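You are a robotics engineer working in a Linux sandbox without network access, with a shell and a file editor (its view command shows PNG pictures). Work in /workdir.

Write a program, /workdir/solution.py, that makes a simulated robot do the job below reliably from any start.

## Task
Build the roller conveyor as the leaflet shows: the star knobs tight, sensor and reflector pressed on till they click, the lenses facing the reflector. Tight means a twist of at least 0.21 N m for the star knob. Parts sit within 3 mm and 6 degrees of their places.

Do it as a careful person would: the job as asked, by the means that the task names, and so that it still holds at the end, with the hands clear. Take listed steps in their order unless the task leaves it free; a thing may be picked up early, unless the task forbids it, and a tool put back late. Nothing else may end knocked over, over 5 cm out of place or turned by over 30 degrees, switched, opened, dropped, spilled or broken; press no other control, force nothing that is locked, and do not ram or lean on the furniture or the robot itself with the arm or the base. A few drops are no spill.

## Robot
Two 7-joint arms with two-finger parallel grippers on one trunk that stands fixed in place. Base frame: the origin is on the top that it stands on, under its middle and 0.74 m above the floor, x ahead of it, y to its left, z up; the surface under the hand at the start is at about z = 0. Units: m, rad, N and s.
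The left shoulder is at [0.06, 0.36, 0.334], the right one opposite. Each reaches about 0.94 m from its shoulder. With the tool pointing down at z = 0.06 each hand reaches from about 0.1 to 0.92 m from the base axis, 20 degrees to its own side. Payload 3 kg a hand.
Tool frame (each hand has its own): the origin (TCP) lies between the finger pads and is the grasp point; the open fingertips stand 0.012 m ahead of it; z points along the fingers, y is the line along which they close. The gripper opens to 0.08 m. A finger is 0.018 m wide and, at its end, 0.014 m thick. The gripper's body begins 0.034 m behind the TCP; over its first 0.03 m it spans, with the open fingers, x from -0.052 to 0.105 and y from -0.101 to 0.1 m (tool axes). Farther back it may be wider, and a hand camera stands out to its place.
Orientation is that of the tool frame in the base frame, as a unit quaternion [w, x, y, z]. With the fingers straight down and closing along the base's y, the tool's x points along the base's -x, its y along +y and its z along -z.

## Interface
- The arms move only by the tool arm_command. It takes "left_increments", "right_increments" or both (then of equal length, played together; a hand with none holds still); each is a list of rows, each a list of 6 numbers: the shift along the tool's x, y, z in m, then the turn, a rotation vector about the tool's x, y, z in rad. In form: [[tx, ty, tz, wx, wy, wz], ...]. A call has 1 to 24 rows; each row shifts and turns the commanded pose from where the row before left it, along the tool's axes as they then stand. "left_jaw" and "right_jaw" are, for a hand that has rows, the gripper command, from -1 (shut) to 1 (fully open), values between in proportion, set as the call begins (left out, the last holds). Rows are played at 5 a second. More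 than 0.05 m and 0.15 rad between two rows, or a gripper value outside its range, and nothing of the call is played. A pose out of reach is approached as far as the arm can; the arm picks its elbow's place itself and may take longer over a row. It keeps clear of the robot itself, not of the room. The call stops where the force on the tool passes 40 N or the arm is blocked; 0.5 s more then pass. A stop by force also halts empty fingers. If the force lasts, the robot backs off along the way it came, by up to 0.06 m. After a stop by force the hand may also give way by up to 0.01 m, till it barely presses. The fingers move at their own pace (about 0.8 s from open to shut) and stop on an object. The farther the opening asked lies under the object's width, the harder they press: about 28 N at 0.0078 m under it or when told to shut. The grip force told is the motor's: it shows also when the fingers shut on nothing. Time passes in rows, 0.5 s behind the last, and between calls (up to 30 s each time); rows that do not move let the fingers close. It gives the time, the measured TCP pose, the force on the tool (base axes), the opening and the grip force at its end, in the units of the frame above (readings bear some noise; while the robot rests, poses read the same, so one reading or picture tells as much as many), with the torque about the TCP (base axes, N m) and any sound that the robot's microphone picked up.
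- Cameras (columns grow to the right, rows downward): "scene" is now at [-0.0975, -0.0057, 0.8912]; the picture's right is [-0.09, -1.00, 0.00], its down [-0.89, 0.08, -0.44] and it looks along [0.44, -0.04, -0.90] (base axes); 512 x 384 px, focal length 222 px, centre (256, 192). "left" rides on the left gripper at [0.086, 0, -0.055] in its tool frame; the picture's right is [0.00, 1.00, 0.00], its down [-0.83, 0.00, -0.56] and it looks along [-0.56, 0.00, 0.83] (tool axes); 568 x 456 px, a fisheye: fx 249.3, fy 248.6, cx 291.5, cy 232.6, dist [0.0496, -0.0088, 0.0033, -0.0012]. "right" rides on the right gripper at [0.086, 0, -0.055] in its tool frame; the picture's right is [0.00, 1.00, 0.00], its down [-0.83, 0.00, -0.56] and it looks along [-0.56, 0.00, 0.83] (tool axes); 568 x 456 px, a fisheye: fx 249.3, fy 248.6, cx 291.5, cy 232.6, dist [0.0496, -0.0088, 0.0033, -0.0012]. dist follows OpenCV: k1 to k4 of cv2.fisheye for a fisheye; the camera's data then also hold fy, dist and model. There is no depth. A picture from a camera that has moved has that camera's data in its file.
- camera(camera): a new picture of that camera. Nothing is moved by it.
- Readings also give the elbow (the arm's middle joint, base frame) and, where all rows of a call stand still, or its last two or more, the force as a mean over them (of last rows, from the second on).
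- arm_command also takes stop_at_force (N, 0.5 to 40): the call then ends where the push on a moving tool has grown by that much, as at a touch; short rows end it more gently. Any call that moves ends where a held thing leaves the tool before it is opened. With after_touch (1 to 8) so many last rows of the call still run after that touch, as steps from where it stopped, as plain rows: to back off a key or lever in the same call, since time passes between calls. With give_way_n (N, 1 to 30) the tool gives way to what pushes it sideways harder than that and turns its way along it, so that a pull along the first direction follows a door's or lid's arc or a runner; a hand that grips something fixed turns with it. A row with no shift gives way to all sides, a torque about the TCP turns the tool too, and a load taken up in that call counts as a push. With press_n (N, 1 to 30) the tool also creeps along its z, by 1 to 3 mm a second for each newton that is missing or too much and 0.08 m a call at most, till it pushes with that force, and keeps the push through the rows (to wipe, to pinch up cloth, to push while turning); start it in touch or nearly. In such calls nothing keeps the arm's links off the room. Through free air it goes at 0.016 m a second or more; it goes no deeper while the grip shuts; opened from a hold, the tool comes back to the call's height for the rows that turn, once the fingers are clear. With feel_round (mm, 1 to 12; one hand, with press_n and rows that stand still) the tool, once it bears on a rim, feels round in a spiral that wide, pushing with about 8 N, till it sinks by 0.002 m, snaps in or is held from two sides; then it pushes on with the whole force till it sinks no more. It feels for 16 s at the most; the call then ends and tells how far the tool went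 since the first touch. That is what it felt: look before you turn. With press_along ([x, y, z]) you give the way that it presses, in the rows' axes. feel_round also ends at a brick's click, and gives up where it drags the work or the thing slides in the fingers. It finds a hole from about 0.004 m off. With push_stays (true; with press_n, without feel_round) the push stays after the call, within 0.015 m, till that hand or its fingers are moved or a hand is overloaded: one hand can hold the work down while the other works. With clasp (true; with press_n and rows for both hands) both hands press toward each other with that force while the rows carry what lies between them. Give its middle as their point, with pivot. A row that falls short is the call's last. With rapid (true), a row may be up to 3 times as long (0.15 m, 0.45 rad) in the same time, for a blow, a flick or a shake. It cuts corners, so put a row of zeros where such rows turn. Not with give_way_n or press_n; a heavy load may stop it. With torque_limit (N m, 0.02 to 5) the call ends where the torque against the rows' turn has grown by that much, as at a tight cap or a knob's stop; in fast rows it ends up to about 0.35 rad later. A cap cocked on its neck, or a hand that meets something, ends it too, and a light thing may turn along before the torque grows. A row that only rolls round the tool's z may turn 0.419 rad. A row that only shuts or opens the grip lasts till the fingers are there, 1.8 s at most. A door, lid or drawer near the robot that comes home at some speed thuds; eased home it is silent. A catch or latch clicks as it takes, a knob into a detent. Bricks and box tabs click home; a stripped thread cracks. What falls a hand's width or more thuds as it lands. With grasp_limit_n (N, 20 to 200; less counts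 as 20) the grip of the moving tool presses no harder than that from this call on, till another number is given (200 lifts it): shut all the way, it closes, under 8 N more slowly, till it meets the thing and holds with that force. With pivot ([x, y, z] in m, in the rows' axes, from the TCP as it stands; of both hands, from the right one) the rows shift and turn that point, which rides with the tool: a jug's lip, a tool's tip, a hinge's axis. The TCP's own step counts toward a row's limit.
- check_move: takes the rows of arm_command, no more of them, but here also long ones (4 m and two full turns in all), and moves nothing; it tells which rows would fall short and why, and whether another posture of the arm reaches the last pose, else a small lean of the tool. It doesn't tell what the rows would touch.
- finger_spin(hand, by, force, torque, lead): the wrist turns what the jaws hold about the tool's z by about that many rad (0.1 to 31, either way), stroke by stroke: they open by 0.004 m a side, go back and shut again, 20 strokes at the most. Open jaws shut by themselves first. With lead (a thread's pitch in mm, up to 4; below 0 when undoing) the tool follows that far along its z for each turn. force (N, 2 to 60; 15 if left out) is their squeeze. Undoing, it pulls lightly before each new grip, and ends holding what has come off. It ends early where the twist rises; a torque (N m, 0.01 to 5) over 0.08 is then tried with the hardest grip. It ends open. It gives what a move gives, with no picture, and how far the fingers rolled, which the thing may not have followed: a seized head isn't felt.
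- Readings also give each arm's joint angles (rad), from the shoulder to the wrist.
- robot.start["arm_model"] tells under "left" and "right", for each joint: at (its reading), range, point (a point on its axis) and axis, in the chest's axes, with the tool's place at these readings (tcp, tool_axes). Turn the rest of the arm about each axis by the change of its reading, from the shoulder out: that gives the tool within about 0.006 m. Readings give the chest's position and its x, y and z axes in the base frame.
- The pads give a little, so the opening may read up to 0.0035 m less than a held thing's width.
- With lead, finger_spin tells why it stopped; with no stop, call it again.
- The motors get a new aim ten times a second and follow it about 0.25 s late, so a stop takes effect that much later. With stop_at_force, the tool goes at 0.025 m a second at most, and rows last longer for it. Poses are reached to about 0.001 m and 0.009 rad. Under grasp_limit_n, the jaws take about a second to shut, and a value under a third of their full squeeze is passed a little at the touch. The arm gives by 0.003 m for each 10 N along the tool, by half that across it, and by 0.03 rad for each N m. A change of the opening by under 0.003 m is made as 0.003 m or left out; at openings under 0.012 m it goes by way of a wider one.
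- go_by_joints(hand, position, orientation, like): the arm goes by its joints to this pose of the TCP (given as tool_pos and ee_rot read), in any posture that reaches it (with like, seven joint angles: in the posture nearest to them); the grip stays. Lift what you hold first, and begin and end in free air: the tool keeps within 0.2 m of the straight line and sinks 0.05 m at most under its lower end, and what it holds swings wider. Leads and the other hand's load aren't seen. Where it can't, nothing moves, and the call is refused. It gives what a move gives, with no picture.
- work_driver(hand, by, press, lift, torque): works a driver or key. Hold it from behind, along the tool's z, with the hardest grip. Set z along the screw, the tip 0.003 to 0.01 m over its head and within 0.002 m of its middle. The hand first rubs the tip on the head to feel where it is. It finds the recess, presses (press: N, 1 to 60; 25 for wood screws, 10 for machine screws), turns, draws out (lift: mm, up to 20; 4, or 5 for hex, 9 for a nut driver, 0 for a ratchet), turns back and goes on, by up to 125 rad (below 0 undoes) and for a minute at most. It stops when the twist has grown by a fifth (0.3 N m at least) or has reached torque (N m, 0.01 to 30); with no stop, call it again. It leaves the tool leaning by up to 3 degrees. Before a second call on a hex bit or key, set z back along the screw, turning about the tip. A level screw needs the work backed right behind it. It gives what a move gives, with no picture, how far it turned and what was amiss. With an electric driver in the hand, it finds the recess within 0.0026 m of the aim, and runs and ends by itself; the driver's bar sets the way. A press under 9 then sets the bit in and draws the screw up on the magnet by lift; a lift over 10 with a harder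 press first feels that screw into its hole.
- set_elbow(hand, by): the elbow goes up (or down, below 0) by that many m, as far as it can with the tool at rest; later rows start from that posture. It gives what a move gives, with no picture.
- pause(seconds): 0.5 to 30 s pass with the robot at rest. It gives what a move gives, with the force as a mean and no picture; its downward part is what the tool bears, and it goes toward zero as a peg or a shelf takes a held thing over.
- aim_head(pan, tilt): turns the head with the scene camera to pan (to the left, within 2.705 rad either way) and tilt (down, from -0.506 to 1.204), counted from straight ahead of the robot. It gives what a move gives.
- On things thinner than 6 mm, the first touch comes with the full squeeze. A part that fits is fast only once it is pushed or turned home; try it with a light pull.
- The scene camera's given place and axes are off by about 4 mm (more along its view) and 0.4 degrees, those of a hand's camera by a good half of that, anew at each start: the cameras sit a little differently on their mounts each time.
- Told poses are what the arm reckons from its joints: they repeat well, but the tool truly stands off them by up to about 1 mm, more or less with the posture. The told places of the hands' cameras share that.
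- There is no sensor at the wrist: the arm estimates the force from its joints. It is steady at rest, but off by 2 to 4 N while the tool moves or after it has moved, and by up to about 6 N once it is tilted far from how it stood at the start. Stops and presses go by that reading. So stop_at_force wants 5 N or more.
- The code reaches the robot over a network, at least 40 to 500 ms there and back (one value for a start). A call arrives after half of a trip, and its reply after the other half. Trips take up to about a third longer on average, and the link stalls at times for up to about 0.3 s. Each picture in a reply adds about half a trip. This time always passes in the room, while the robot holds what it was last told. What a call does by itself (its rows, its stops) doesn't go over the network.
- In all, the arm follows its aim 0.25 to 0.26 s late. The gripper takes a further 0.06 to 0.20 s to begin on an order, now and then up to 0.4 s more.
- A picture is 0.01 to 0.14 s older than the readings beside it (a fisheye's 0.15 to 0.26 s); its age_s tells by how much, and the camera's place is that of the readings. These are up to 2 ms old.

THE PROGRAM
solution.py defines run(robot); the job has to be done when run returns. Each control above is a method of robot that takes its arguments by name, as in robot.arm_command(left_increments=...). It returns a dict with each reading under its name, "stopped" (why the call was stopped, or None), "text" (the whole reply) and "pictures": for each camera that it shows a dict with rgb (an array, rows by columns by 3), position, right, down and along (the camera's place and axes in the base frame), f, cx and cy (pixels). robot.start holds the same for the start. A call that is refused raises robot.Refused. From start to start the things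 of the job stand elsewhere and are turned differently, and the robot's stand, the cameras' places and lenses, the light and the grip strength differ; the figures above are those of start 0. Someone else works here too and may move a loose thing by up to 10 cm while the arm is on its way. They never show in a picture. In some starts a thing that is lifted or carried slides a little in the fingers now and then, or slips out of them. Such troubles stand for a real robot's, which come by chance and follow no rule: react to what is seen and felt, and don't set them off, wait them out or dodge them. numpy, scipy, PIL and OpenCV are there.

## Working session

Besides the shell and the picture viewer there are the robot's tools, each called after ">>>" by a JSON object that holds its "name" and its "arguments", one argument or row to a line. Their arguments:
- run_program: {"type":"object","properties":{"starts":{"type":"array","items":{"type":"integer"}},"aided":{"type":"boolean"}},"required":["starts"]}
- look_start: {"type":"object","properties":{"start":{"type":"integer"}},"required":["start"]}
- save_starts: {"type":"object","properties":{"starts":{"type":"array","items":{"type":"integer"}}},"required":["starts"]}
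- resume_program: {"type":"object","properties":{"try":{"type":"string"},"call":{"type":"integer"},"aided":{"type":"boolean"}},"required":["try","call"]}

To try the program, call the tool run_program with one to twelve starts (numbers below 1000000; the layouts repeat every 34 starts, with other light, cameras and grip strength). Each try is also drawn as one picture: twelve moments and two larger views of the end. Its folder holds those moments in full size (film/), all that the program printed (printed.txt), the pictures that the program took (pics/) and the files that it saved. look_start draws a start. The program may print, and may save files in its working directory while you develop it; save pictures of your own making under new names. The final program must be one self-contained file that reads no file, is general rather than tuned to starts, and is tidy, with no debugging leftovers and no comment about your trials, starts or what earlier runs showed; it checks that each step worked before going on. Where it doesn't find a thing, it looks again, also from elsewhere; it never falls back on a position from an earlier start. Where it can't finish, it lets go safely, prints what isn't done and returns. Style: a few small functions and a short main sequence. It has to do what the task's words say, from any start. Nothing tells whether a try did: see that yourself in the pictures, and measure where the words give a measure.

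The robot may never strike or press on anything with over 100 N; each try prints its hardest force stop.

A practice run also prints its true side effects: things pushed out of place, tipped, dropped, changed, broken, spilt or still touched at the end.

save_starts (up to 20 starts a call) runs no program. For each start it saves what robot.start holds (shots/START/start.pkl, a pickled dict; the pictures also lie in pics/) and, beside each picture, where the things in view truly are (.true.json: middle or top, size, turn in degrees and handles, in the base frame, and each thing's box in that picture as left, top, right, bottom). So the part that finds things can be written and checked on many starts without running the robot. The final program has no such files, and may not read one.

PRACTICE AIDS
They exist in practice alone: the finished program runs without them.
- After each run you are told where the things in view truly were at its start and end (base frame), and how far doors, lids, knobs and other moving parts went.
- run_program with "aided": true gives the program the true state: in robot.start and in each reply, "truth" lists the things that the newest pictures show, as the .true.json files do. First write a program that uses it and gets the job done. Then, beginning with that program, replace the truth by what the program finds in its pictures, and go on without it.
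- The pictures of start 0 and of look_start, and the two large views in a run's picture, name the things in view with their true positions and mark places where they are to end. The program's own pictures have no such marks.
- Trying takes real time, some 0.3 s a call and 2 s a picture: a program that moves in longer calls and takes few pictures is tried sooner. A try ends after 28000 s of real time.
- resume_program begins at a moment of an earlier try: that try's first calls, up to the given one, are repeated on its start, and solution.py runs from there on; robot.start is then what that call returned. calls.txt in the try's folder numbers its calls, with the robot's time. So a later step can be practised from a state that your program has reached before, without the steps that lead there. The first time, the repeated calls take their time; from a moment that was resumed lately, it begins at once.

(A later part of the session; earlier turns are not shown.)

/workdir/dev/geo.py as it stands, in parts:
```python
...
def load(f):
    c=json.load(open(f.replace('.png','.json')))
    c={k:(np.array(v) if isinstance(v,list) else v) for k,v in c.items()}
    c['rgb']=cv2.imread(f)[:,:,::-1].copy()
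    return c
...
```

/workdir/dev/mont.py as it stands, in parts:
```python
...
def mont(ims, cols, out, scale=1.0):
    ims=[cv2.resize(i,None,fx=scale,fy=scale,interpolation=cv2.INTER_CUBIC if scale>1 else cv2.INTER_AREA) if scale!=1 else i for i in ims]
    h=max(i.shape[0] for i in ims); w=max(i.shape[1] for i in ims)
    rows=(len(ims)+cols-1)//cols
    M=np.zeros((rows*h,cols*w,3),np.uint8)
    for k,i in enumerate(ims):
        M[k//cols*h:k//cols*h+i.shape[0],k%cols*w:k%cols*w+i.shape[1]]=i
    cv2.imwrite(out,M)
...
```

```bash
cd /workdir && ls dev dev/src && cat dev/build.sh && cat dev/src/1_geom.py dev/src/2_parts.py
```

```text
dev:
ba.pkl
ba.py
build.sh
geo.py
kin.py
lib0.py
m_survey.py
mont.py
src

dev/src:
1_geom.py
2_parts.py
3_vision.py
4_arm.py
#!/bin/bash
# usage: build.sh [main files...]
cd /workdir; cat dev/src/[1-4]_*.py "$@" > solution.py; python3 -m py_compile solution.py && wc -l solution.py
"""Builds the roller conveyor of the leaflet: rollers, guides, star knobs, sensor, reflector, end stop.

Parts are found by colour and measured by fitting their edge models to the pictures. Grasps and arm
postures are planned against a box model of the table top. Each part is checked in the hand before it
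is put in, and in its place afterwards. Poses are 4 x 4 matrices; lengths are in m unless marked mm.
"""
from dataclasses import dataclass, field
from itertools import product

import cv2
import numpy as np
from numpy.linalg import inv, norm
from scipy.spatial.transform import Rotation

MM = 0.001
DEG = np.pi / 180


class Trouble(Exception):
    """A step that did not work as planned."""


# ---------------------------------------------------------------- poses and boxes

def pose(position=(0, 0, 0), turn=(0, 0, 0)):
    result = np.eye(4)
    result[:3, :3] = Rotation.from_rotvec(turn).as_matrix()
    result[:3, 3] = position
    return result


def shift(x=0.0, y=0.0, z=0.0):
    result = np.eye(4)
    result[:3, 3] = x, y, z
    return result


def turn(x=0.0, y=0.0, z=0.0):
    return pose(turn=(x, y, z))


def apply(transform, points):
    return np.asarray(points) @ transform[:3, :3].T + transform[:3, 3]


def difference(start, end):
    """The shift and the rotation vector that lead from one pose to another, in the first one's axes."""
    step = inv(start) @ end
    return np.r_[step[:3, 3], Rotation.from_matrix(step[:3, :3]).as_rotvec()]


def apart(first, second):
    return norm(first[:3, 3] - second[:3, 3])


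def heading(of):
    return np.arctan2(of[1, 0], of[0, 0])


def at_height(of, z):
    return shift(z=z - of[2, 3]) @ of


def pointing_down(x, y, z, yaw=0.0):
    return shift(x, y, z) @ turn(z=yaw) @ turn(y=np.pi)


def line(waypoints, step, angle):
    """Poses along straight legs through the waypoints, at most a step and an angle apart."""
    result = [waypoints[0]]
    for start, end in zip(waypoints, waypoints[1:]):
        way = difference(start, end)
        count = int(max(norm(way[:3]) / step, norm(way[3:]) / angle)) + 1
        result += [start @ pose(way[:3] * k / count, way[3:] * k / count) for k in range(1, count + 1)]
    return np.array(result)


def boxes(*spans):
    """Boxes given as (x0, x1, y0, y1, z0, z1) in mm, each as the matrix that maps the cube +-1 onto it."""
    limits = np.array(spans, float).reshape(-1, 3, 2) * MM
    return np.array([shift(*lim.mean(1)) @ np.diag([*abs(lim[:, 1] - lim[:, 0]) / 2, 1]) for lim in limits])


def unpack(solids):
    half = norm(solids[:, :3, :3], axis=1)
    return solids[:, :3, 3], solids[:, :3, :3] / half[:, None], half


def point_gaps(points, solids):
    """The distance of each point from the nearest box."""
    centre, axes, half = unpack(solids)
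    local = np.einsum('...mi,mij->...mj', points[..., None, :] - centre, axes)
    return norm(np.maximum(abs(local) - half, 0), axis=-1).min(-1)


def gap(first, second, far=0.03):
    """The least gap between two sets of boxes by separating axes: below 0 where they overlap, `far` at most."""
    first = first.reshape(-1, 4, 4)
    (centre_a, axes_a, half_a), (centre_b, axes_b, half_b) = unpack(first), unpack(second)
    extent_a, extent_b = abs(first[:, :3, :3]).sum(2), abs(second[:, :3, :3]).sum(2)
    near = abs(centre_a[:, None] - centre_b) - extent_a[:, None] - extent_b < far
    i, j = np.nonzero(near.all(2))
    if not len(i):
        return far
    rows_a, rows_b = axes_a[i].transpose(0, 2, 1), axes_b[j].transpose(0, 2, 1)
    axes = np.concatenate([rows_a, rows_b, np.cross(rows_a[:, :, None], rows_b[:, None]).reshape(-1, 9, 3)], 1)
    axes /= np.maximum(norm(axes, axis=2, keepdims=True), 1e-9)
    spread = abs(axes @ first[i, :3, :3]).sum(2) + abs(axes @ second[j, :3, :3]).sum(2)
    gaps = abs(axes @ (centre_a[i] - centre_b[j])[..., None])[..., 0] - spread
    return min(far, np.where(spread > 1e-6, gaps, -np.inf).max(1).min())


def hidden(eye, points, solids):
    """Tells for each point whether a box lies between it and the eye."""
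    inward = inv(solids)
    start = inward[:, :3, :3] @ eye + inward[:, :3, 3]
    way = (points - eye) @ inward[:, :3, :3].transpose(0, 2, 1) + 1e-12
    low, high = (-1 - start[:, None]) / way, (1 - start[:, None]) / way
    enter, leave = np.minimum(low, high).max(2), np.maximum(low, high).min(2)
    return ((enter < leave) & (enter < 1) & (leave > 0)).any(0)


# ---------------------------------------------------------------- shapes of the parts (mm)

def prism(outline, low, high, step=3.0, smooth=False, rims=(True, True)):
    """Points on the edges of an upright prism, as rows: point, direction, both face normals, smoothness."""
    corners = np.c_[outline, np.zeros(len(outline))]
    sides = np.roll(corners, -1, 0) - corners
    up = np.array([0.0, 0.0, 1.0])
    normals = np.cross(sides, up) / norm(sides, axis=1)[:, None]
    rows = []

    def edge(start, way, first, second, soft):
        count = max(1, round(norm(way) / step))
        rows.extend([(start + way * (k + 0.5) / count) * MM, way / norm(way), first, second, [soft] * 3]
                    for k in range(count))

    for k, corner in enumerate(corners):
        if high > low:
            edge(corner + low * up, (high - low) * up, normals[k - 1], normals[k], smooth)
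        for z, face, wanted in ((low, -up, rims[0]), (high, up, rims[1])):
            if wanted:
                edge(corner + z * up, sides[k], normals[k] if high > low else up, face, False)
    return np.array(rows)


def rectangle(x0, x1, y0, y1):
    return [(x0, y0), (x1, y0), (x1, y1), (x0, y1)]


def circle(radius, x=0.0, y=0.0, count=32):
    angles = np.arange(count) * 2 * np.pi / count
    return np.c_[x + radius * np.cos(angles), y + radius * np.sin(angles)]


def mark(outline, z, step=3.0):
    """The edges of a flat figure that faces up."""
    return prism(outline, z, z, step, rims=(False, True))


def moved(transform, edges):
    result = edges.copy()
    result[:, :4] = edges[:, :4] @ transform[:3, :3].T
    result[:, 0] += transform[:3, 3]
    return result


RAIL_TOP = 0.06
RAIL_MIDDLE = 76
NOTCHES = [170 - 48 * k for k in range(7)]
STUDS = (146, -94)
PEG, SLOT = -146, -178


def frame_edges():
    """The frame, with its origin at the height of the rails' tops; y runs along them toward the drive."""
    cuts = [(y, 4.15) for y in NOTCHES] + [(SLOT, 7.35)]
    outline = [(64.8, -196.3), (86.3, -196.3), (86.3, 196.3), (64.8, 196.3)]
    outline += [p for y, w in cuts for p in ((64.8, y + w), (74.8, y + w), (74.8, y - w), (64.8, y - w))]
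    rail = np.concatenate([
        mark(outline, 0, 5), prism(rectangle(64.8, 86.3, -196.3, 196.3), -38, 0, 12, rims=(True, False)),
        prism(rectangle(72, 80, PEG - 4, PEG + 4), 0, 11.2, 3, rims=(False, True)),
        *[prism(circle(3, RAIL_MIDDLE, y, 16), 16, 28, 3, True, (False, True)) for y in STUDS]])
    return np.concatenate([rail, moved(np.diag([-1.0, 1, 1, 1]), rail)])


FRAME_EDGES = frame_edges()
FRAME_SOLIDS = np.concatenate([
    boxes((-102, -87, 146, 196, -34, -4), (-87, 87, 131, 161, -60, -38), (-87, 87, -161, -131, -60, -38)),
    *[boxes((s * 65, s * 87, -196.5, 196.5, -38, 0), (s * 72, s * 80, PEG - 4, PEG + 4, 0, 11),
            *[(s * 73, s * 79, y - 3, y + 3, 0, 28) for y in STUDS],
            *[(s * 87, s * 112, y - 15, y + 15, -60, -56) for y in (-146, 146)],
            *[(s * 95, s * 105, y - 5, y + 5, -56, -51) for y in (-146, 146)]) for s in (-1, 1)]])
```

```bash
cd /workdir && cat dev/src/3_vision.py dev/src/4_arm.py dev/m_survey.py
```

```text
# ---------------------------------------------------------------- pictures

class View:
    """A picture, the pose of its camera, and boxes round the hand that carried the camera."""

    def __init__(self, picture, camera, hand=np.zeros((0, 4, 4))):
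        self.lens, self.camera, self.hand = picture, camera, hand
        self.image = cv2.GaussianBlur(picture['rgb'].astype(np.float32), (0, 0), 0.6)

    def pixels(self, points):
        """Where points given in the camera's axes appear."""
        lens, radius = self.lens, np.hypot(points[..., 0], points[..., 1]) + 1e-12
        angle = np.arctan2(radius, points[..., 2])
        if 'dist' in lens:
            angle = np.minimum(angle, 1.5)
            bent = angle * np.polyval([*lens['dist'][::-1], 1], angle ** 2)
        else:
            bent = np.tan(np.minimum(angle, 1.5))
        scale = np.array([lens['f'], lens.get('fy', lens['f'])])
        return points[..., :2] * (bent / radius)[..., None] * scale + (lens['cx'], lens['cy'])

    def inside(self, pixels):
        height, width = self.image.shape[:2]
        within = (pixels > 4).all(-1) & (pixels < (width - 5, height - 5)).all(-1)
        return within & (norm(pixels - (self.lens['cx'], self.lens['cy']), axis=-1) < 280)

    def sample(self, pixels, image=None):
        pixels = pixels.astype(np.float32)
        return cv2.remap(self.image if image is None else image, pixels[..., 0], pixels[..., 1], cv2.INTER_LINEAR)

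    def visible(self, edges, place, blockers):
        """The edge points that the camera can see, for a model at a place in the camera's axes."""
        eye = inv(place)[:3, 3]
        sight = eye - edges[:, 0]
        facing = np.einsum('nkj,nj->nk', edges[:, 2:4], sight) > 0
        keep = np.where(edges[:, 4, 0] > 0, facing[:, 0] != facing[:, 1], facing.any(1))
        edges = edges[keep & self.inside(self.pixels(apply(place, edges[:, 0])))]
        points = apply(self.camera @ place, edges[:, 0])
        sight = self.camera[:3, 3] - points
        points += 3 * MM * sight / norm(sight, axis=1)[:, None]
        return edges[~hidden(self.camera[:3, 3], points, np.concatenate([blockers, self.hand]))]

    def nearest_edges(self, edges, place, reach):
        """For each model point the picture's edge beside it: its pixel, its normal and how clear it is."""
        pixels = self.pixels(apply(place, edges[:, 0]))
        along = self.pixels(apply(place, edges[:, 0] + 1e-4 * edges[:, 1])) - pixels
        along /= norm(along, axis=1)[:, None] + 1e-12
        across = along[:, ::-1] * (1, -1)
        offsets = np.arange(-reach - 1, reach + 1.1, 0.5)
        profile = sum(self.sample((pixels + k * along)[:, None] + offsets[:, None] * across[:, None])
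                      for k in (-1, 0, 1)) / 3
        slope = norm(profile[:, 2:] - profile[:, :-2], axis=2)
        before, middle, after = slope[:, :-2], slope[:, 1:-1], slope[:, 2:]
        peaks = np.where((middle >= before) & (middle >= after), middle, 0)
        best = np.arange(len(pixels)), np.argmax(np.sqrt(peaks) * np.exp(-(offsets[2:-2] / reach) ** 2), 1)
        bend = np.minimum(before[best] - 2 * middle[best] + after[best], -1e-6)
        found = offsets[2:-2][best[1]] + np.clip(0.25 * (before[best] - after[best]) / bend, -0.3, 0.3)
        return pixels + found[:, None] * across, across, np.clip((peaks[best] - 2) / 7, 0, 1)


def told_camera(picture):
    axes = np.array([picture['right'], picture['down'], picture['along']]).T
    return pose(picture['position'], Rotation.from_matrix(axes).as_rotvec())


def match(views, edges, places, spread, blockers, reaches):
    """Finds the parameters for which the model's edges fall on those of the pictures.

    places(parameters) gives the model's pose in each camera's axes, spread how far each parameter may be
    from 0. Returns the parameters and the share of visible edge points that lie on a clear edge.
    """
    spread, values, share = np.array(spread, float), np.zeros(len(spread)), 0.0

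    def misses(scaled):
        return np.concatenate([((view.pixels(apply(place, points)) - targets) * normals).sum(1) for view, place,
                               (points, targets, normals, _) in zip(views, places(scaled * spread), found) if len(points)])

    for reach in reaches:
        found = []
        for view, place in zip(views, places(values * spread)):
            seen = view.visible(edges, place, blockers(view.camera @ place))
            found.append((seen[:, 0], *(view.nearest_edges(seen, place, reach) if len(seen) else ([], [], []))))
        clear = np.concatenate([entry[3] for entry in found])
        if len(clear) < 12:
            return values * spread, 0.0
        miss = misses(values)
        rates = np.array([(misses(values + 1e-3 * unit) - miss) / 1e-3 for unit in np.eye(len(values))]).T
        for scale in np.geomspace(reach / 2, max(reach / 6, 0.35), 4):
            weights = 2 * clear / (1 + (miss / scale) ** 2)
            step = -np.linalg.solve(rates.T @ (rates * weights[:, None]) + np.eye(len(values)),
                                    rates.T @ (weights * miss) + values)
            values, miss = values + step, miss + rates @ step
        share = np.mean(clear * np.exp(-(miss / 0.9) ** 2))
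    return values * spread, share


def fit(views, edges, start, spread, blockers, reaches=(4, 3, 2, 1.5)):
    """Refines a model's pose; spread is its doubt along and round its own axes, in mm and degrees."""
    cameras = [inv(view.camera) for view in views]
    values, share = match(views, edges, lambda v: [camera @ start @ pose(v[:3], v[3:]) for camera in cameras],
                          np.array(spread) * ([MM] * 3 + [DEG] * 3), blockers, reaches)
    return start @ pose(values[:3], values[3:]), share


# ---------------------------------------------------------------- arms

OPEN = 0.08
HAND = boxes((-18, 18, -103, 103, -55, -34), (-27, 27, -104, 104, -115, -55), (-54, -26, -19, 19, -86, -40),
             (20, 90, -6, 6, -98, -64), (-45, 45, -45, 45, -200, -100))
CAMERA = pose((0.094, 0, -0.066), (0, -34 * DEG, 0)) @ boxes((-13, 13, -18, 18, -15, 15))
ROBOT_BODY = boxes((-250, 95, -35, 35, 0, 125), (-75, 75, -65, 65, 0, 80), (-250, 25, -35, 35, 0, 1000),
                   (-100, 135, 265, 455, 0, 25), (-100, 135, -455, -265, 0, 25),
                   (-20, 125, 290, 430, 0, 400), (-20, 125, -430, -290, 0, 400))
TABLE = boxes((-500, 1500, -1500, 1500, -100, 0))


def finger_boxes(opening):
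    y = opening / 2 / MM
    return boxes(*[(-x, x, side * (y + inner), side * (y + outer), low, high) for side in (1, -1)
                   for x, inner, outer, low, high in ((9, 0, 15, -7, 12), (10, 7, 20, -17, -7), (11, 7, 27, -34, -17))])


def hand_boxes(opening):
    return np.concatenate([finger_boxes(opening), HAND, CAMERA])


class Arm:
    """One arm: its kinematics, its commanded pose and its camera's mount."""

    def __init__(self, cell, name):
        self.cell, self.name, self.side = cell, name, 1 if name == 'left' else -1
        model = cell.robot.start['arm_model'][name]
        chest = np.array(cell.robot.start['chest position'])
        self.zero, (self.low, self.high) = np.array(model['at']), np.array(model['range']).T
        self.points = np.array(model['point']) + chest
        self.axes = np.array(model['axis']) / norm(model['axis'], axis=1)[:, None]
        self.twists = np.zeros((7, 4, 4))
        self.twists[:, :3, :3] = np.cross(np.eye(3), self.axes[:, None])
        self.twists[:, :3, 3] = np.cross(self.points, self.axes)
        self.tool = shift(*(model['tcp'] + chest))
        self.tool[:3, :3] = Rotation.from_matrix(np.array(model['tool_axes']).T).as_matrix()
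        self.aim, self.agreed = self.pose, 1
        self.opening, self.held, self.grip = OPEN, None, None
        self.told_mount = self.mount = None

    def reading(self, key):
        return np.array(self.cell.state[f'{self.name}_{key}'])

    @property
    def pose(self):
        return pose(self.reading('tool_pos'), Rotation.from_quat(np.roll(self.reading('ee_rot'), -1)).as_rotvec())

    @property
    def joints(self):
        return self.reading('joint angles')

    def chain(self, joints):
        """For rows of joint angles: the tool poses, and a point on and the direction of each joint's axis."""
        moved, points, axes = np.tile(np.eye(4), (len(joints), 1, 1)), [], []
        for twist, point, axis, angle in zip(self.twists, self.points, self.axes, (joints - self.zero).T):
            points.append(moved[:, :3, :3] @ point + moved[:, :3, 3])
            axes.append(moved[:, :3, :3] @ axis)
            angle = angle[:, None, None]
            moved = moved @ (np.eye(4) + np.sin(angle) * twist + (1 - np.cos(angle)) * (twist @ twist))
        return moved @ self.tool, np.stack(points, 1), np.stack(axes, 1)

    def step_toward(self, joints, goal, damping):
        """One least-squares step of the joints toward a tool pose, and how far off they were."""
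        tools, points, axes = self.chain(joints)
        spin = Rotation.from_matrix(goal[:3, :3] @ tools[:, :3, :3].transpose(0, 2, 1)).as_rotvec()
        error = np.c_[goal[:3, 3] - tools[:, :3, 3], spin]
        rates = np.concatenate([np.cross(axes, tools[:, None, :3, 3] - points), axes], 2)
        step = rates @ np.linalg.solve(rates.transpose(0, 2, 1) @ rates + damping * np.eye(6), error[..., None])
        return step[..., 0], norm(error, axis=1)

    def postures(self, goal):
        """Joint angles that reach a tool pose, spread over all ways of holding the elbow and the wrist."""
        low, high = np.array([[-2, -1.2, -1.8, 1.2, -2.8, -0.5, -3.5], [2, 1.2, 1.8, 3, 2.8, 1.6, 2]])
        joints = np.vstack([self.joints, np.random.default_rng(0).uniform(low, high, (150, 7))])
        for _ in range(36):
            step, error = self.step_toward(joints, goal, 2e-4)
            step /= np.maximum(1, abs(step).max(1, keepdims=True) / 0.6)
            joints = np.clip(joints + step, self.low + 0.06, self.high - 0.06)
        return joints[error < 1e-3]

    def track(self, joints, poses):
        """The joint angles that each given posture passes through when the tool follows the poses."""
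        tracks = []
        for goal in poses:
            for _ in range(2):
                joints = joints + self.step_toward(joints, goal, 1e-5)[0]
            tracks.append(joints)
        return np.stack(tracks, 1)

    def balls(self, joints):
        """The centres of balls that cover the links from the upper arm to the wrist."""
        points = self.chain(joints.reshape(-1, 7))[1]
        shoulder, upper, elbow, wrist, flange = (points[:, k] for k in (0, 2, 3, 4, 6))
        centres = [(shoulder + 2 * upper) / 3, upper, elbow, (2 * elbow + wrist) / 3, (elbow + 2 * wrist) / 3,
                   wrist, (wrist + flange) / 2]
        return np.stack(centres, 1).reshape(*joints.shape[:-1], -1, 3)

    def solids(self):
        """Boxes round the arm and its hand as they stand."""
        cube = boxes((-65, 65) * 3)[0]
        links = [shift(*centre) @ cube for centre in self.balls(self.joints)]
        return np.concatenate([links, self.pose @ hand_boxes(self.opening)])

    def strain(self, tracks):
        """How awkward each joint track is: infinite where it passes a limit or a link comes too near something."""
        spare = np.minimum(tracks - self.low, self.high - tracks).min(1)
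        room = point_gaps(self.balls(tracks), self.cell.large_obstacles(self)).min((1, 2)) - 0.075
        jumps = abs(np.diff(tracks, axis=1)).max((1, 2), initial=0)
        elbow = self.balls(tracks)[:, :, 2, 2].min(1)
        cost = ((np.maximum(0.35 - spare, 0) ** 2).sum(1) * 10 + np.maximum(0.06 - room, 0) * 20
                + np.maximum(0.6 - elbow, 0) * 6 + np.maximum(jumps - 0.2, 0) * 5)
        return np.where((spare.min(1) > 0.02) & (room > 0) & (jumps < 0.6), cost, np.inf)

    def entries(self, waypoints):
        """Postures at the first waypoint from which the tool can follow the rest, with their strain, best first."""
        joints = self.postures(waypoints[0])
        if not len(joints):
            return []
        strain = self.strain(self.track(joints, line(waypoints, 0.025, 0.15)))
        order = np.argsort(strain + 0.08 * norm(joints - self.joints, axis=1))
        return [(joints[k], strain[k]) for k in order if np.isfinite(strain[k])]

    def load(self):
        """Boxes round the hand and what it holds, in the tool's axes."""
        held = [self.grip @ self.held.kind.solids] if self.held else []
        return np.concatenate([hand_boxes(self.opening), *held])

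    def clearance(self, poses):
        return gap(poses[:, None] @ self.load(), self.cell.obstacles(self, self.held))

    def command(self, goals, step=0.04, rest=0, opening=None, **options):
        """Moves the tool on straight lines through the goals and returns the reply."""
        poses = line([self.aim, *goals], step, 0.13)
        rows = [difference(a, b).round(6).tolist() for a, b in zip(poses, poses[1:])] + [[0.0] * 6] * rest
        if opening is not None:
            self.opening = min(opening, OPEN)
            options[f'{self.name}_jaw'] = 2 * self.opening / OPEN - 1
        for first in range(0, len(rows), 24):
            reply = self.cell.do('arm_command', **{f'{self.name}_increments': rows[first:first + 24]}, **options)
            if reply['stopped']:
                break
        self.aim = poses[-1]
        self.reckon(reply['stopped'] or 'press_n' in options)
        return reply

    def reckon(self, lost):
        """Keeps the commanded pose in step with the readings, which scatter a little round it."""
        error = difference(self.aim, self.pose)
        self.agreed = 1 if lost or norm(error[:3]) > 2 * MM or norm(error[3:]) > 0.015 else min(self.agreed + 1, 6)
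        self.aim = self.aim @ pose(error[:3] / self.agreed, error[3:] / self.agreed)

    def move(self, *goals, **options):
        """A move through free air that has to arrive."""
        reply = self.command(goals, **options)
        if reply['stopped'] or (goals and apart(self.pose, goals[-1]) > 5 * MM):
            raise Trouble(f'the {self.name} hand was held up: {reply["stopped"]}')

    def in_reach(self, waypoints):
        poses = line([self.aim, *waypoints], 1, 1)
        rows = [difference(a, b).round(6).tolist() for a, b in zip(poses, poses[1:])]
        return 'every row is in reach' in self.cell.robot.check_move(**{f'{self.name}_increments': rows})['text']

    def glide(self, path, limit):
        """Goes to the start of a path on straight lines, as low as is clear, if the whole stays under a strain."""
        start, end = self.aim, path[0]
        least = min(8 * MM, self.clearance(np.array([start, end])) - MM)
        for height in (0.0, 0.14, 0.18, 0.24, 0.32):
            height = max(height, start[2, 3], end[2, 3])
            way = [at_height(start, height), at_height(end, height), end]
            if self.clearance(line([start, *way], 0.012, 0.1)) < least:
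                continue
            strain = self.strain(self.track(self.joints[None], line([start, *way, *path[1:]], 0.025, 0.15)))[0]
            if strain < limit and self.in_reach([*way, *path[1:]]):
                self.move(*way, rest=1)
                return True
        return False

    def swing(self, joints, goal):
        """Changes to a posture by the joints, if that way is clear."""
        way = np.linspace(self.joints, joints, 40)
        tools = self.chain(way)[0]
        if (self.clearance(tools) < 0.015 or point_gaps(self.balls(way), self.cell.large_obstacles(self)).min() < 0.075
                or (self.held and tools[:, 2, 2].max() > -0.5)):
            return False
        try:
            reply = self.cell.do('go_by_joints', hand=self.name, position=goal[:3, 3].tolist(), like=joints.tolist(),
                                 orientation=np.roll(Rotation.from_matrix(goal[:3, :3]).as_quat(), 1).tolist())
        except self.cell.robot.Refused:
            return False
        self.aim, self.agreed = goal, 5
        self.reckon(reply['stopped'])
        return not reply['stopped']

    def travel(self, path):
        """Brings the tool to the first pose of a path, in a posture from which it can follow the rest."""
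        if self.glide(path, 0.6):
            return
        for height in (0.2, 0.28, 0.38):
            above = at_height(path[0], max(height, path[0][2, 3]))
            entries = self.entries([above, *path])
            if not entries:
                continue
            if self.glide(path, entries[0][1] + 0.5):
                return
            if self.aim[2, 3] < height - 0.01:
                self.glide([at_height(self.aim, height)], np.inf)
            for joints, _ in entries[:12]:
                if self.swing(joints, above) and self.glide(path, np.inf):
                    return
        if not self.glide(path, np.inf):
            raise Trouble(f'the {self.name} arm finds no way to {path[0][:3, 3].round(3)}')


import pickle, time
class Cell:
    def __init__(self, robot):
        self.robot, self.state = robot, robot.start
        self.arms = [Arm(self, n) for n in ('left', 'right')]
        self.log = []
    def do(self, name, **kw):
        self.state = getattr(self.robot, name)(**kw)
        return self.state
    def large_obstacles(self, arm):
        other = [a for a in self.arms if a is not arm][0]
        return np.concatenate([TABLE, ROBOT_BODY, other.solids(), boxes((600, 800, -300, 400, 0, 200))])
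    def obstacles(self, arm, held):
        return self.large_obstacles(arm)
    def shot(self, arm, tag):
        name = arm.name if arm else 'scene'
        r = self.robot.camera(camera=name)
        self.log.append(dict(tag=tag, name=name, pic=r['pictures'][name], tool=arm.pose if arm else None, truth=r.get('truth')))

def run(robot):
    np.set_printoptions(precision=3, suppress=True, linewidth=200)
    c = Cell(robot)
    park = lambda a: pointing_down(0.25, a.side*0.66, 0.36, a.side*0.6)
    for a in c.arms[::-1]:
        a.move(at_height(a.aim, 0.38), pointing_down(0.42, a.side*0.42, 0.38))
        a.travel([park(a)])
    c.shot(None, 'scene')
    for a in c.arms:
        a.travel([pointing_down(0.38, 0.04+a.side*0.32, 0.28) @ turn(y=0.4)]); c.shot(a, 'side')
        ps = [pointing_down(0.38, 0.05, 0.21, y) for y in (-1.3*a.side, 0, 1.3*a.side)]
        a.travel(ps); c.shot(a, 'cal')
        for p in ps[1:]:
            a.move(p, rest=1); c.shot(a, 'cal')
        a.travel([pointing_down(0.42, 0.05, 0.24) @ turn(y=0.4)]); c.shot(a, 'mid')
        a.travel([park(a)])
    pickle.dump(c.log, open('log.pkl', 'wb'))
```

```bash
cd /workdir && cat dev/geo.py dev/mont.py && ls runs start0 start0/pics && cat shots/0/pics/000_scene.true.json | head -80
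```

```text
import numpy as np, cv2, json, glob, pickle
def load(f):
    c=json.load(open(f.replace('.png','.json')))
    c={k:(np.array(v) if isinstance(v,list) else v) for k,v in c.items()}
    c['rgb']=cv2.imread(f)[:,:,::-1].copy()
    return c
def axes(c):
    A=np.array([c['right'],c['down'],c['along']],float)
    u,_,vt=np.linalg.svd(A); return u@vt
def project(c,P):
    q=(np.asarray(P,float)-c['position'])@axes(c).T
    if 'dist' in c:
        r=np.hypot(q[...,0],q[...,1])+1e-12; th=np.arctan2(r,q[...,2]); k=c['dist']; t2=th*th
        s=th*(1+t2*(k[0]+t2*(k[1]+t2*(k[2]+t2*k[3]))))/r
        return np.stack([c['cx']+c['f']*s*q[...,0],c['cy']+c['fy']*s*q[...,1]],-1)
    return np.stack([c['cx']+c['f']*q[...,0]/q[...,2],c['cy']+c['f']*q[...,1]/q[...,2]],-1)
def ray(c,uv):
    uv=np.asarray(uv,float)
    x=(uv[...,0]-c['cx'])/c['f']; y=(uv[...,1]-c['cy'])/c.get('fy',c['f'])
    if 'dist' in c:
        rd=np.hypot(x,y)+1e-12; th=rd.copy(); k=c['dist']
        for _ in range(10):
            t2=th*th; th=rd/(1+t2*(k[0]+t2*(k[1]+t2*(k[2]+t2*k[3]))))
        d=np.stack([np.sin(th)*x/rd,np.sin(th)*y/rd,np.cos(th)],-1)
    else:
        d=np.stack([x,y,np.ones_like(x)],-1); d/=np.linalg.norm(d,axis=-1,keepdims=True)
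    return d@axes(c)
def onz(c,uv,z):
    d=ray(c,uv); return c['position']+d*((z-c['position'][2])/d[...,2])[...,None]
def plane(c,o,eu,ev,nu,nv):
    U,V=np.meshgrid(np.arange(nu),np.arange(nv))
    P=np.asarray(o)+U[...,None]*np.asarray(eu)+V[...,None]*np.asarray(ev)
    m=project(c,P).astype(np.float32)
    return cv2.remap(np.ascontiguousarray(c['rgb'][:,:,::-1]),m[...,0],m[...,1],cv2.INTER_CUBIC)
def tri(obs):
    A=np.zeros((3,3)); b=np.zeros(3)
    for c,uv in obs:
        d=ray(c,np.array(uv,float)); M=np.eye(3)-np.outer(d,d); A+=M; b+=M@c['position']
    p=np.linalg.solve(A,b)
    return p,[np.round(project(c,p)-uv,1) for c,uv in obs]
import sys, cv2, numpy as np
def mont(ims, cols, out, scale=1.0):
    ims=[cv2.resize(i,None,fx=scale,fy=scale,interpolation=cv2.INTER_CUBIC if scale>1 else cv2.INTER_AREA) if scale!=1 else i for i in ims]
    h=max(i.shape[0] for i in ims); w=max(i.shape[1] for i in ims)
    rows=(len(ims)+cols-1)//cols
    M=np.zeros((rows*h,cols*w,3),np.uint8)
    for k,i in enumerate(ims):
        M[k//cols*h:k//cols*h+i.shape[0],k%cols*w:k%cols*w+i.shape[1]]=i
    cv2.imwrite(out,M)
if __name__=='__main__':
    mont([cv2.imread(f) for f in sys.argv[4:]],int(sys.argv[2]),sys.argv[1],float(sys.argv[3]))
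runs:
003_start0
004_start0
005_start0
006_start0
006_start3
007_start21
007_start25
007_start27
007_start6
007_start7
007_start9

start0:
pics

start0/pics:
000_left.json
000_left.png
000_right.json
000_right.png
000_scene.json
000_scene.png
{"time_s": 0.0, "things": [{"name": "drive roller", "centre": [0.452, 0.284, 0.02], "size": [0.148, 0.025, 0.025], "yaw": -62.0, "tilt": 0, "foot_top_z": [0.007, 0.032], "box": [167, 165, 197, 182]}, {"name": "steel roller", "centre": [0.412, 0.262, 0.02], "size": [0.148, 0.025, 0.025], "yaw": -62.0, "tilt": 0, "foot_top_z": [0.007, 0.032], "box": [171, 172, 202, 190]}, {"name": "steel roller", "centre": [0.493, 0.306, 0.02], "size": [0.148, 0.025, 0.025], "yaw": -62.0, "tilt": 0, "foot_top_z": [0.007, 0.032], "box": [163, 158, 193, 175]}, {"name": "steel roller", "centre": [0.533, 0.328, 0.02], "size": [0.148, 0.025, 0.025], "yaw": -62.0, "tilt": 0, "foot_top_z": [0.007, 0.032], "box": [159, 151, 188, 168]}, {"name": "steel roller", "centre": [0.435, -0.38, 0.02], "size": [0.148, 0.025, 0.025], "yaw": -90.0, "tilt": 0, "foot_top_z": [0.007, 0.032], "box": [310, 162, 342, 169]}, {"name": "steel roller", "centre": [0.481, -0.38, 0.02], "size": [0.148, 0.025, 0.025], "yaw": -90.0, "tilt": 0, "foot_top_z": [0.007, 0.032], "box": [308, 154, 339, 161]}, {"name": "steel roller", "centre": [0.527, -0.38, 0.02], "size": [0.148, 0.025, 0.025], "yaw": -90.0, "tilt": 0, "foot_top_z": [0.007, 0.032], "box": [306, 146, 337, 153]}, {"name": "side guide", "centre": [0.165, 0.005, 0.008], "size": [0.304, 0.02, 0.016], "yaw": -86.0, "tilt": 0, "foot_top_z": [0.0, 0.016], "box": [210, 221, 285, 239]}, {"name": "side guide", "centre": [0.237, -0.037, 0.008], "size": [0.304, 0.02, 0.016], "yaw": -83.0, "tilt": 0, "foot_top_z": [0.0, 0.016], "box": [220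, 203, 292, 222]}, {"name": "end stop", "centre": [0.207, -0.309, 0.023], "size": [0.014, 0.148, 0.046], "yaw": 12.0, "tilt": 0, "foot_top_z": [0.0, 0.046], "box": [304, 204, 340, 220]}, {"name": "star knob", "centre": [0.314, 0.236, 0.012], "size": [0.032, 0.028, 0.023], "yaw": -71.0, "tilt": 0, "foot_top_z": [0.0, 0.023], "box": [188, 197, 196, 204]}, {"name": "star knob", "centre": [0.33, -0.26, 0.011], "size": [0.032, 0.028, 0.023], "yaw": -60.0, "tilt": 3, "foot_top_z": [-0.001, 0.024]}, {"name": "star knob", "centre": [0.315, 0.162, 0.012], "size": [0.032, 0.028, 0.023], "yaw": -60.0, "tilt": 0, "foot_top_z": [0.0, 0.023], "box": [205, 195, 212, 202]}, {"name": "star knob", "centre": [0.282, -0.39, 0.012], "size": [0.032, 0.028, 0.023], "yaw": -113.0, "tilt": 0, "foot_top_z": [0.0, 0.023], "box": [332, 191, 340, 199]}, {"name": "light sensor", "centre": [0.332, -0.354, 0.018], "size": [0.02, 0.018, 0.036], "yaw": -112.0, "tilt": 0, "foot_top_z": [0.0, 0.036], "box": [322, 181, 329, 189]}, {"name": "reflector", "centre": [0.176, 0.26, 0.018], "size": [0.02, 0.018, 0.036], "yaw": -100.0, "tilt": 0, "foot_top_z": [0.0, 0.036], "box": [180, 228, 188, 235]}]}
```

View /workdir/start0/pics/000_scene.png

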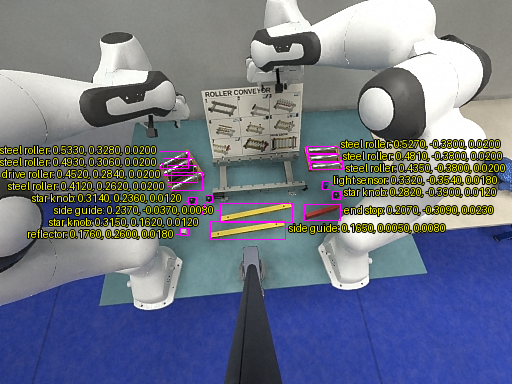

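```bash
cd /workdir && cat > /tmp/a.py <<'E'
import sys; sys.path.insert(0,'dev')
from geo import *; from mont import mont
S=pickle.load(open('runs/004_start0/shots.pkl','rb'))
print(type(S), len(S), type(S[0]), S[0].keys() if isinstance(S[0],dict) else [type(x) for x in S[0]])
ims=[]
for i in (6,8,9,10,12,13):
    s=S[i]; p=s['pic'] if isinstance(s,dict) and 'pic' in s else s
    if isinstance(p,(tuple,list)): p=[x for x in p if isinstance(x,dict) and 'rgb' in x][0]
    ims.append(p['rgb'][:,:,::-1].copy()); print(i,np.round(p['position'],3))
mont(ims,3,'v/a.png')
E
python3 /tmp/a.py
```

```text
<class 'list'> 18 <class 'tuple'> [<class 'str'>, <class 'str'>, <class 'dict'>]Traceback (most recent call last):
  File "/tmp/a.py", line 8, in <module>
    if isinstance(p,(tuple,list)): p=[x for x in p if isinstance(x,dict) and 'rgb' in x][0]
                                     ~~~~~~~~~~~~~~~~~~~~~~~~~~~~~~~~~~~~~~~~~~~~~~~~~~~^^^
IndexError: list index out of range
```

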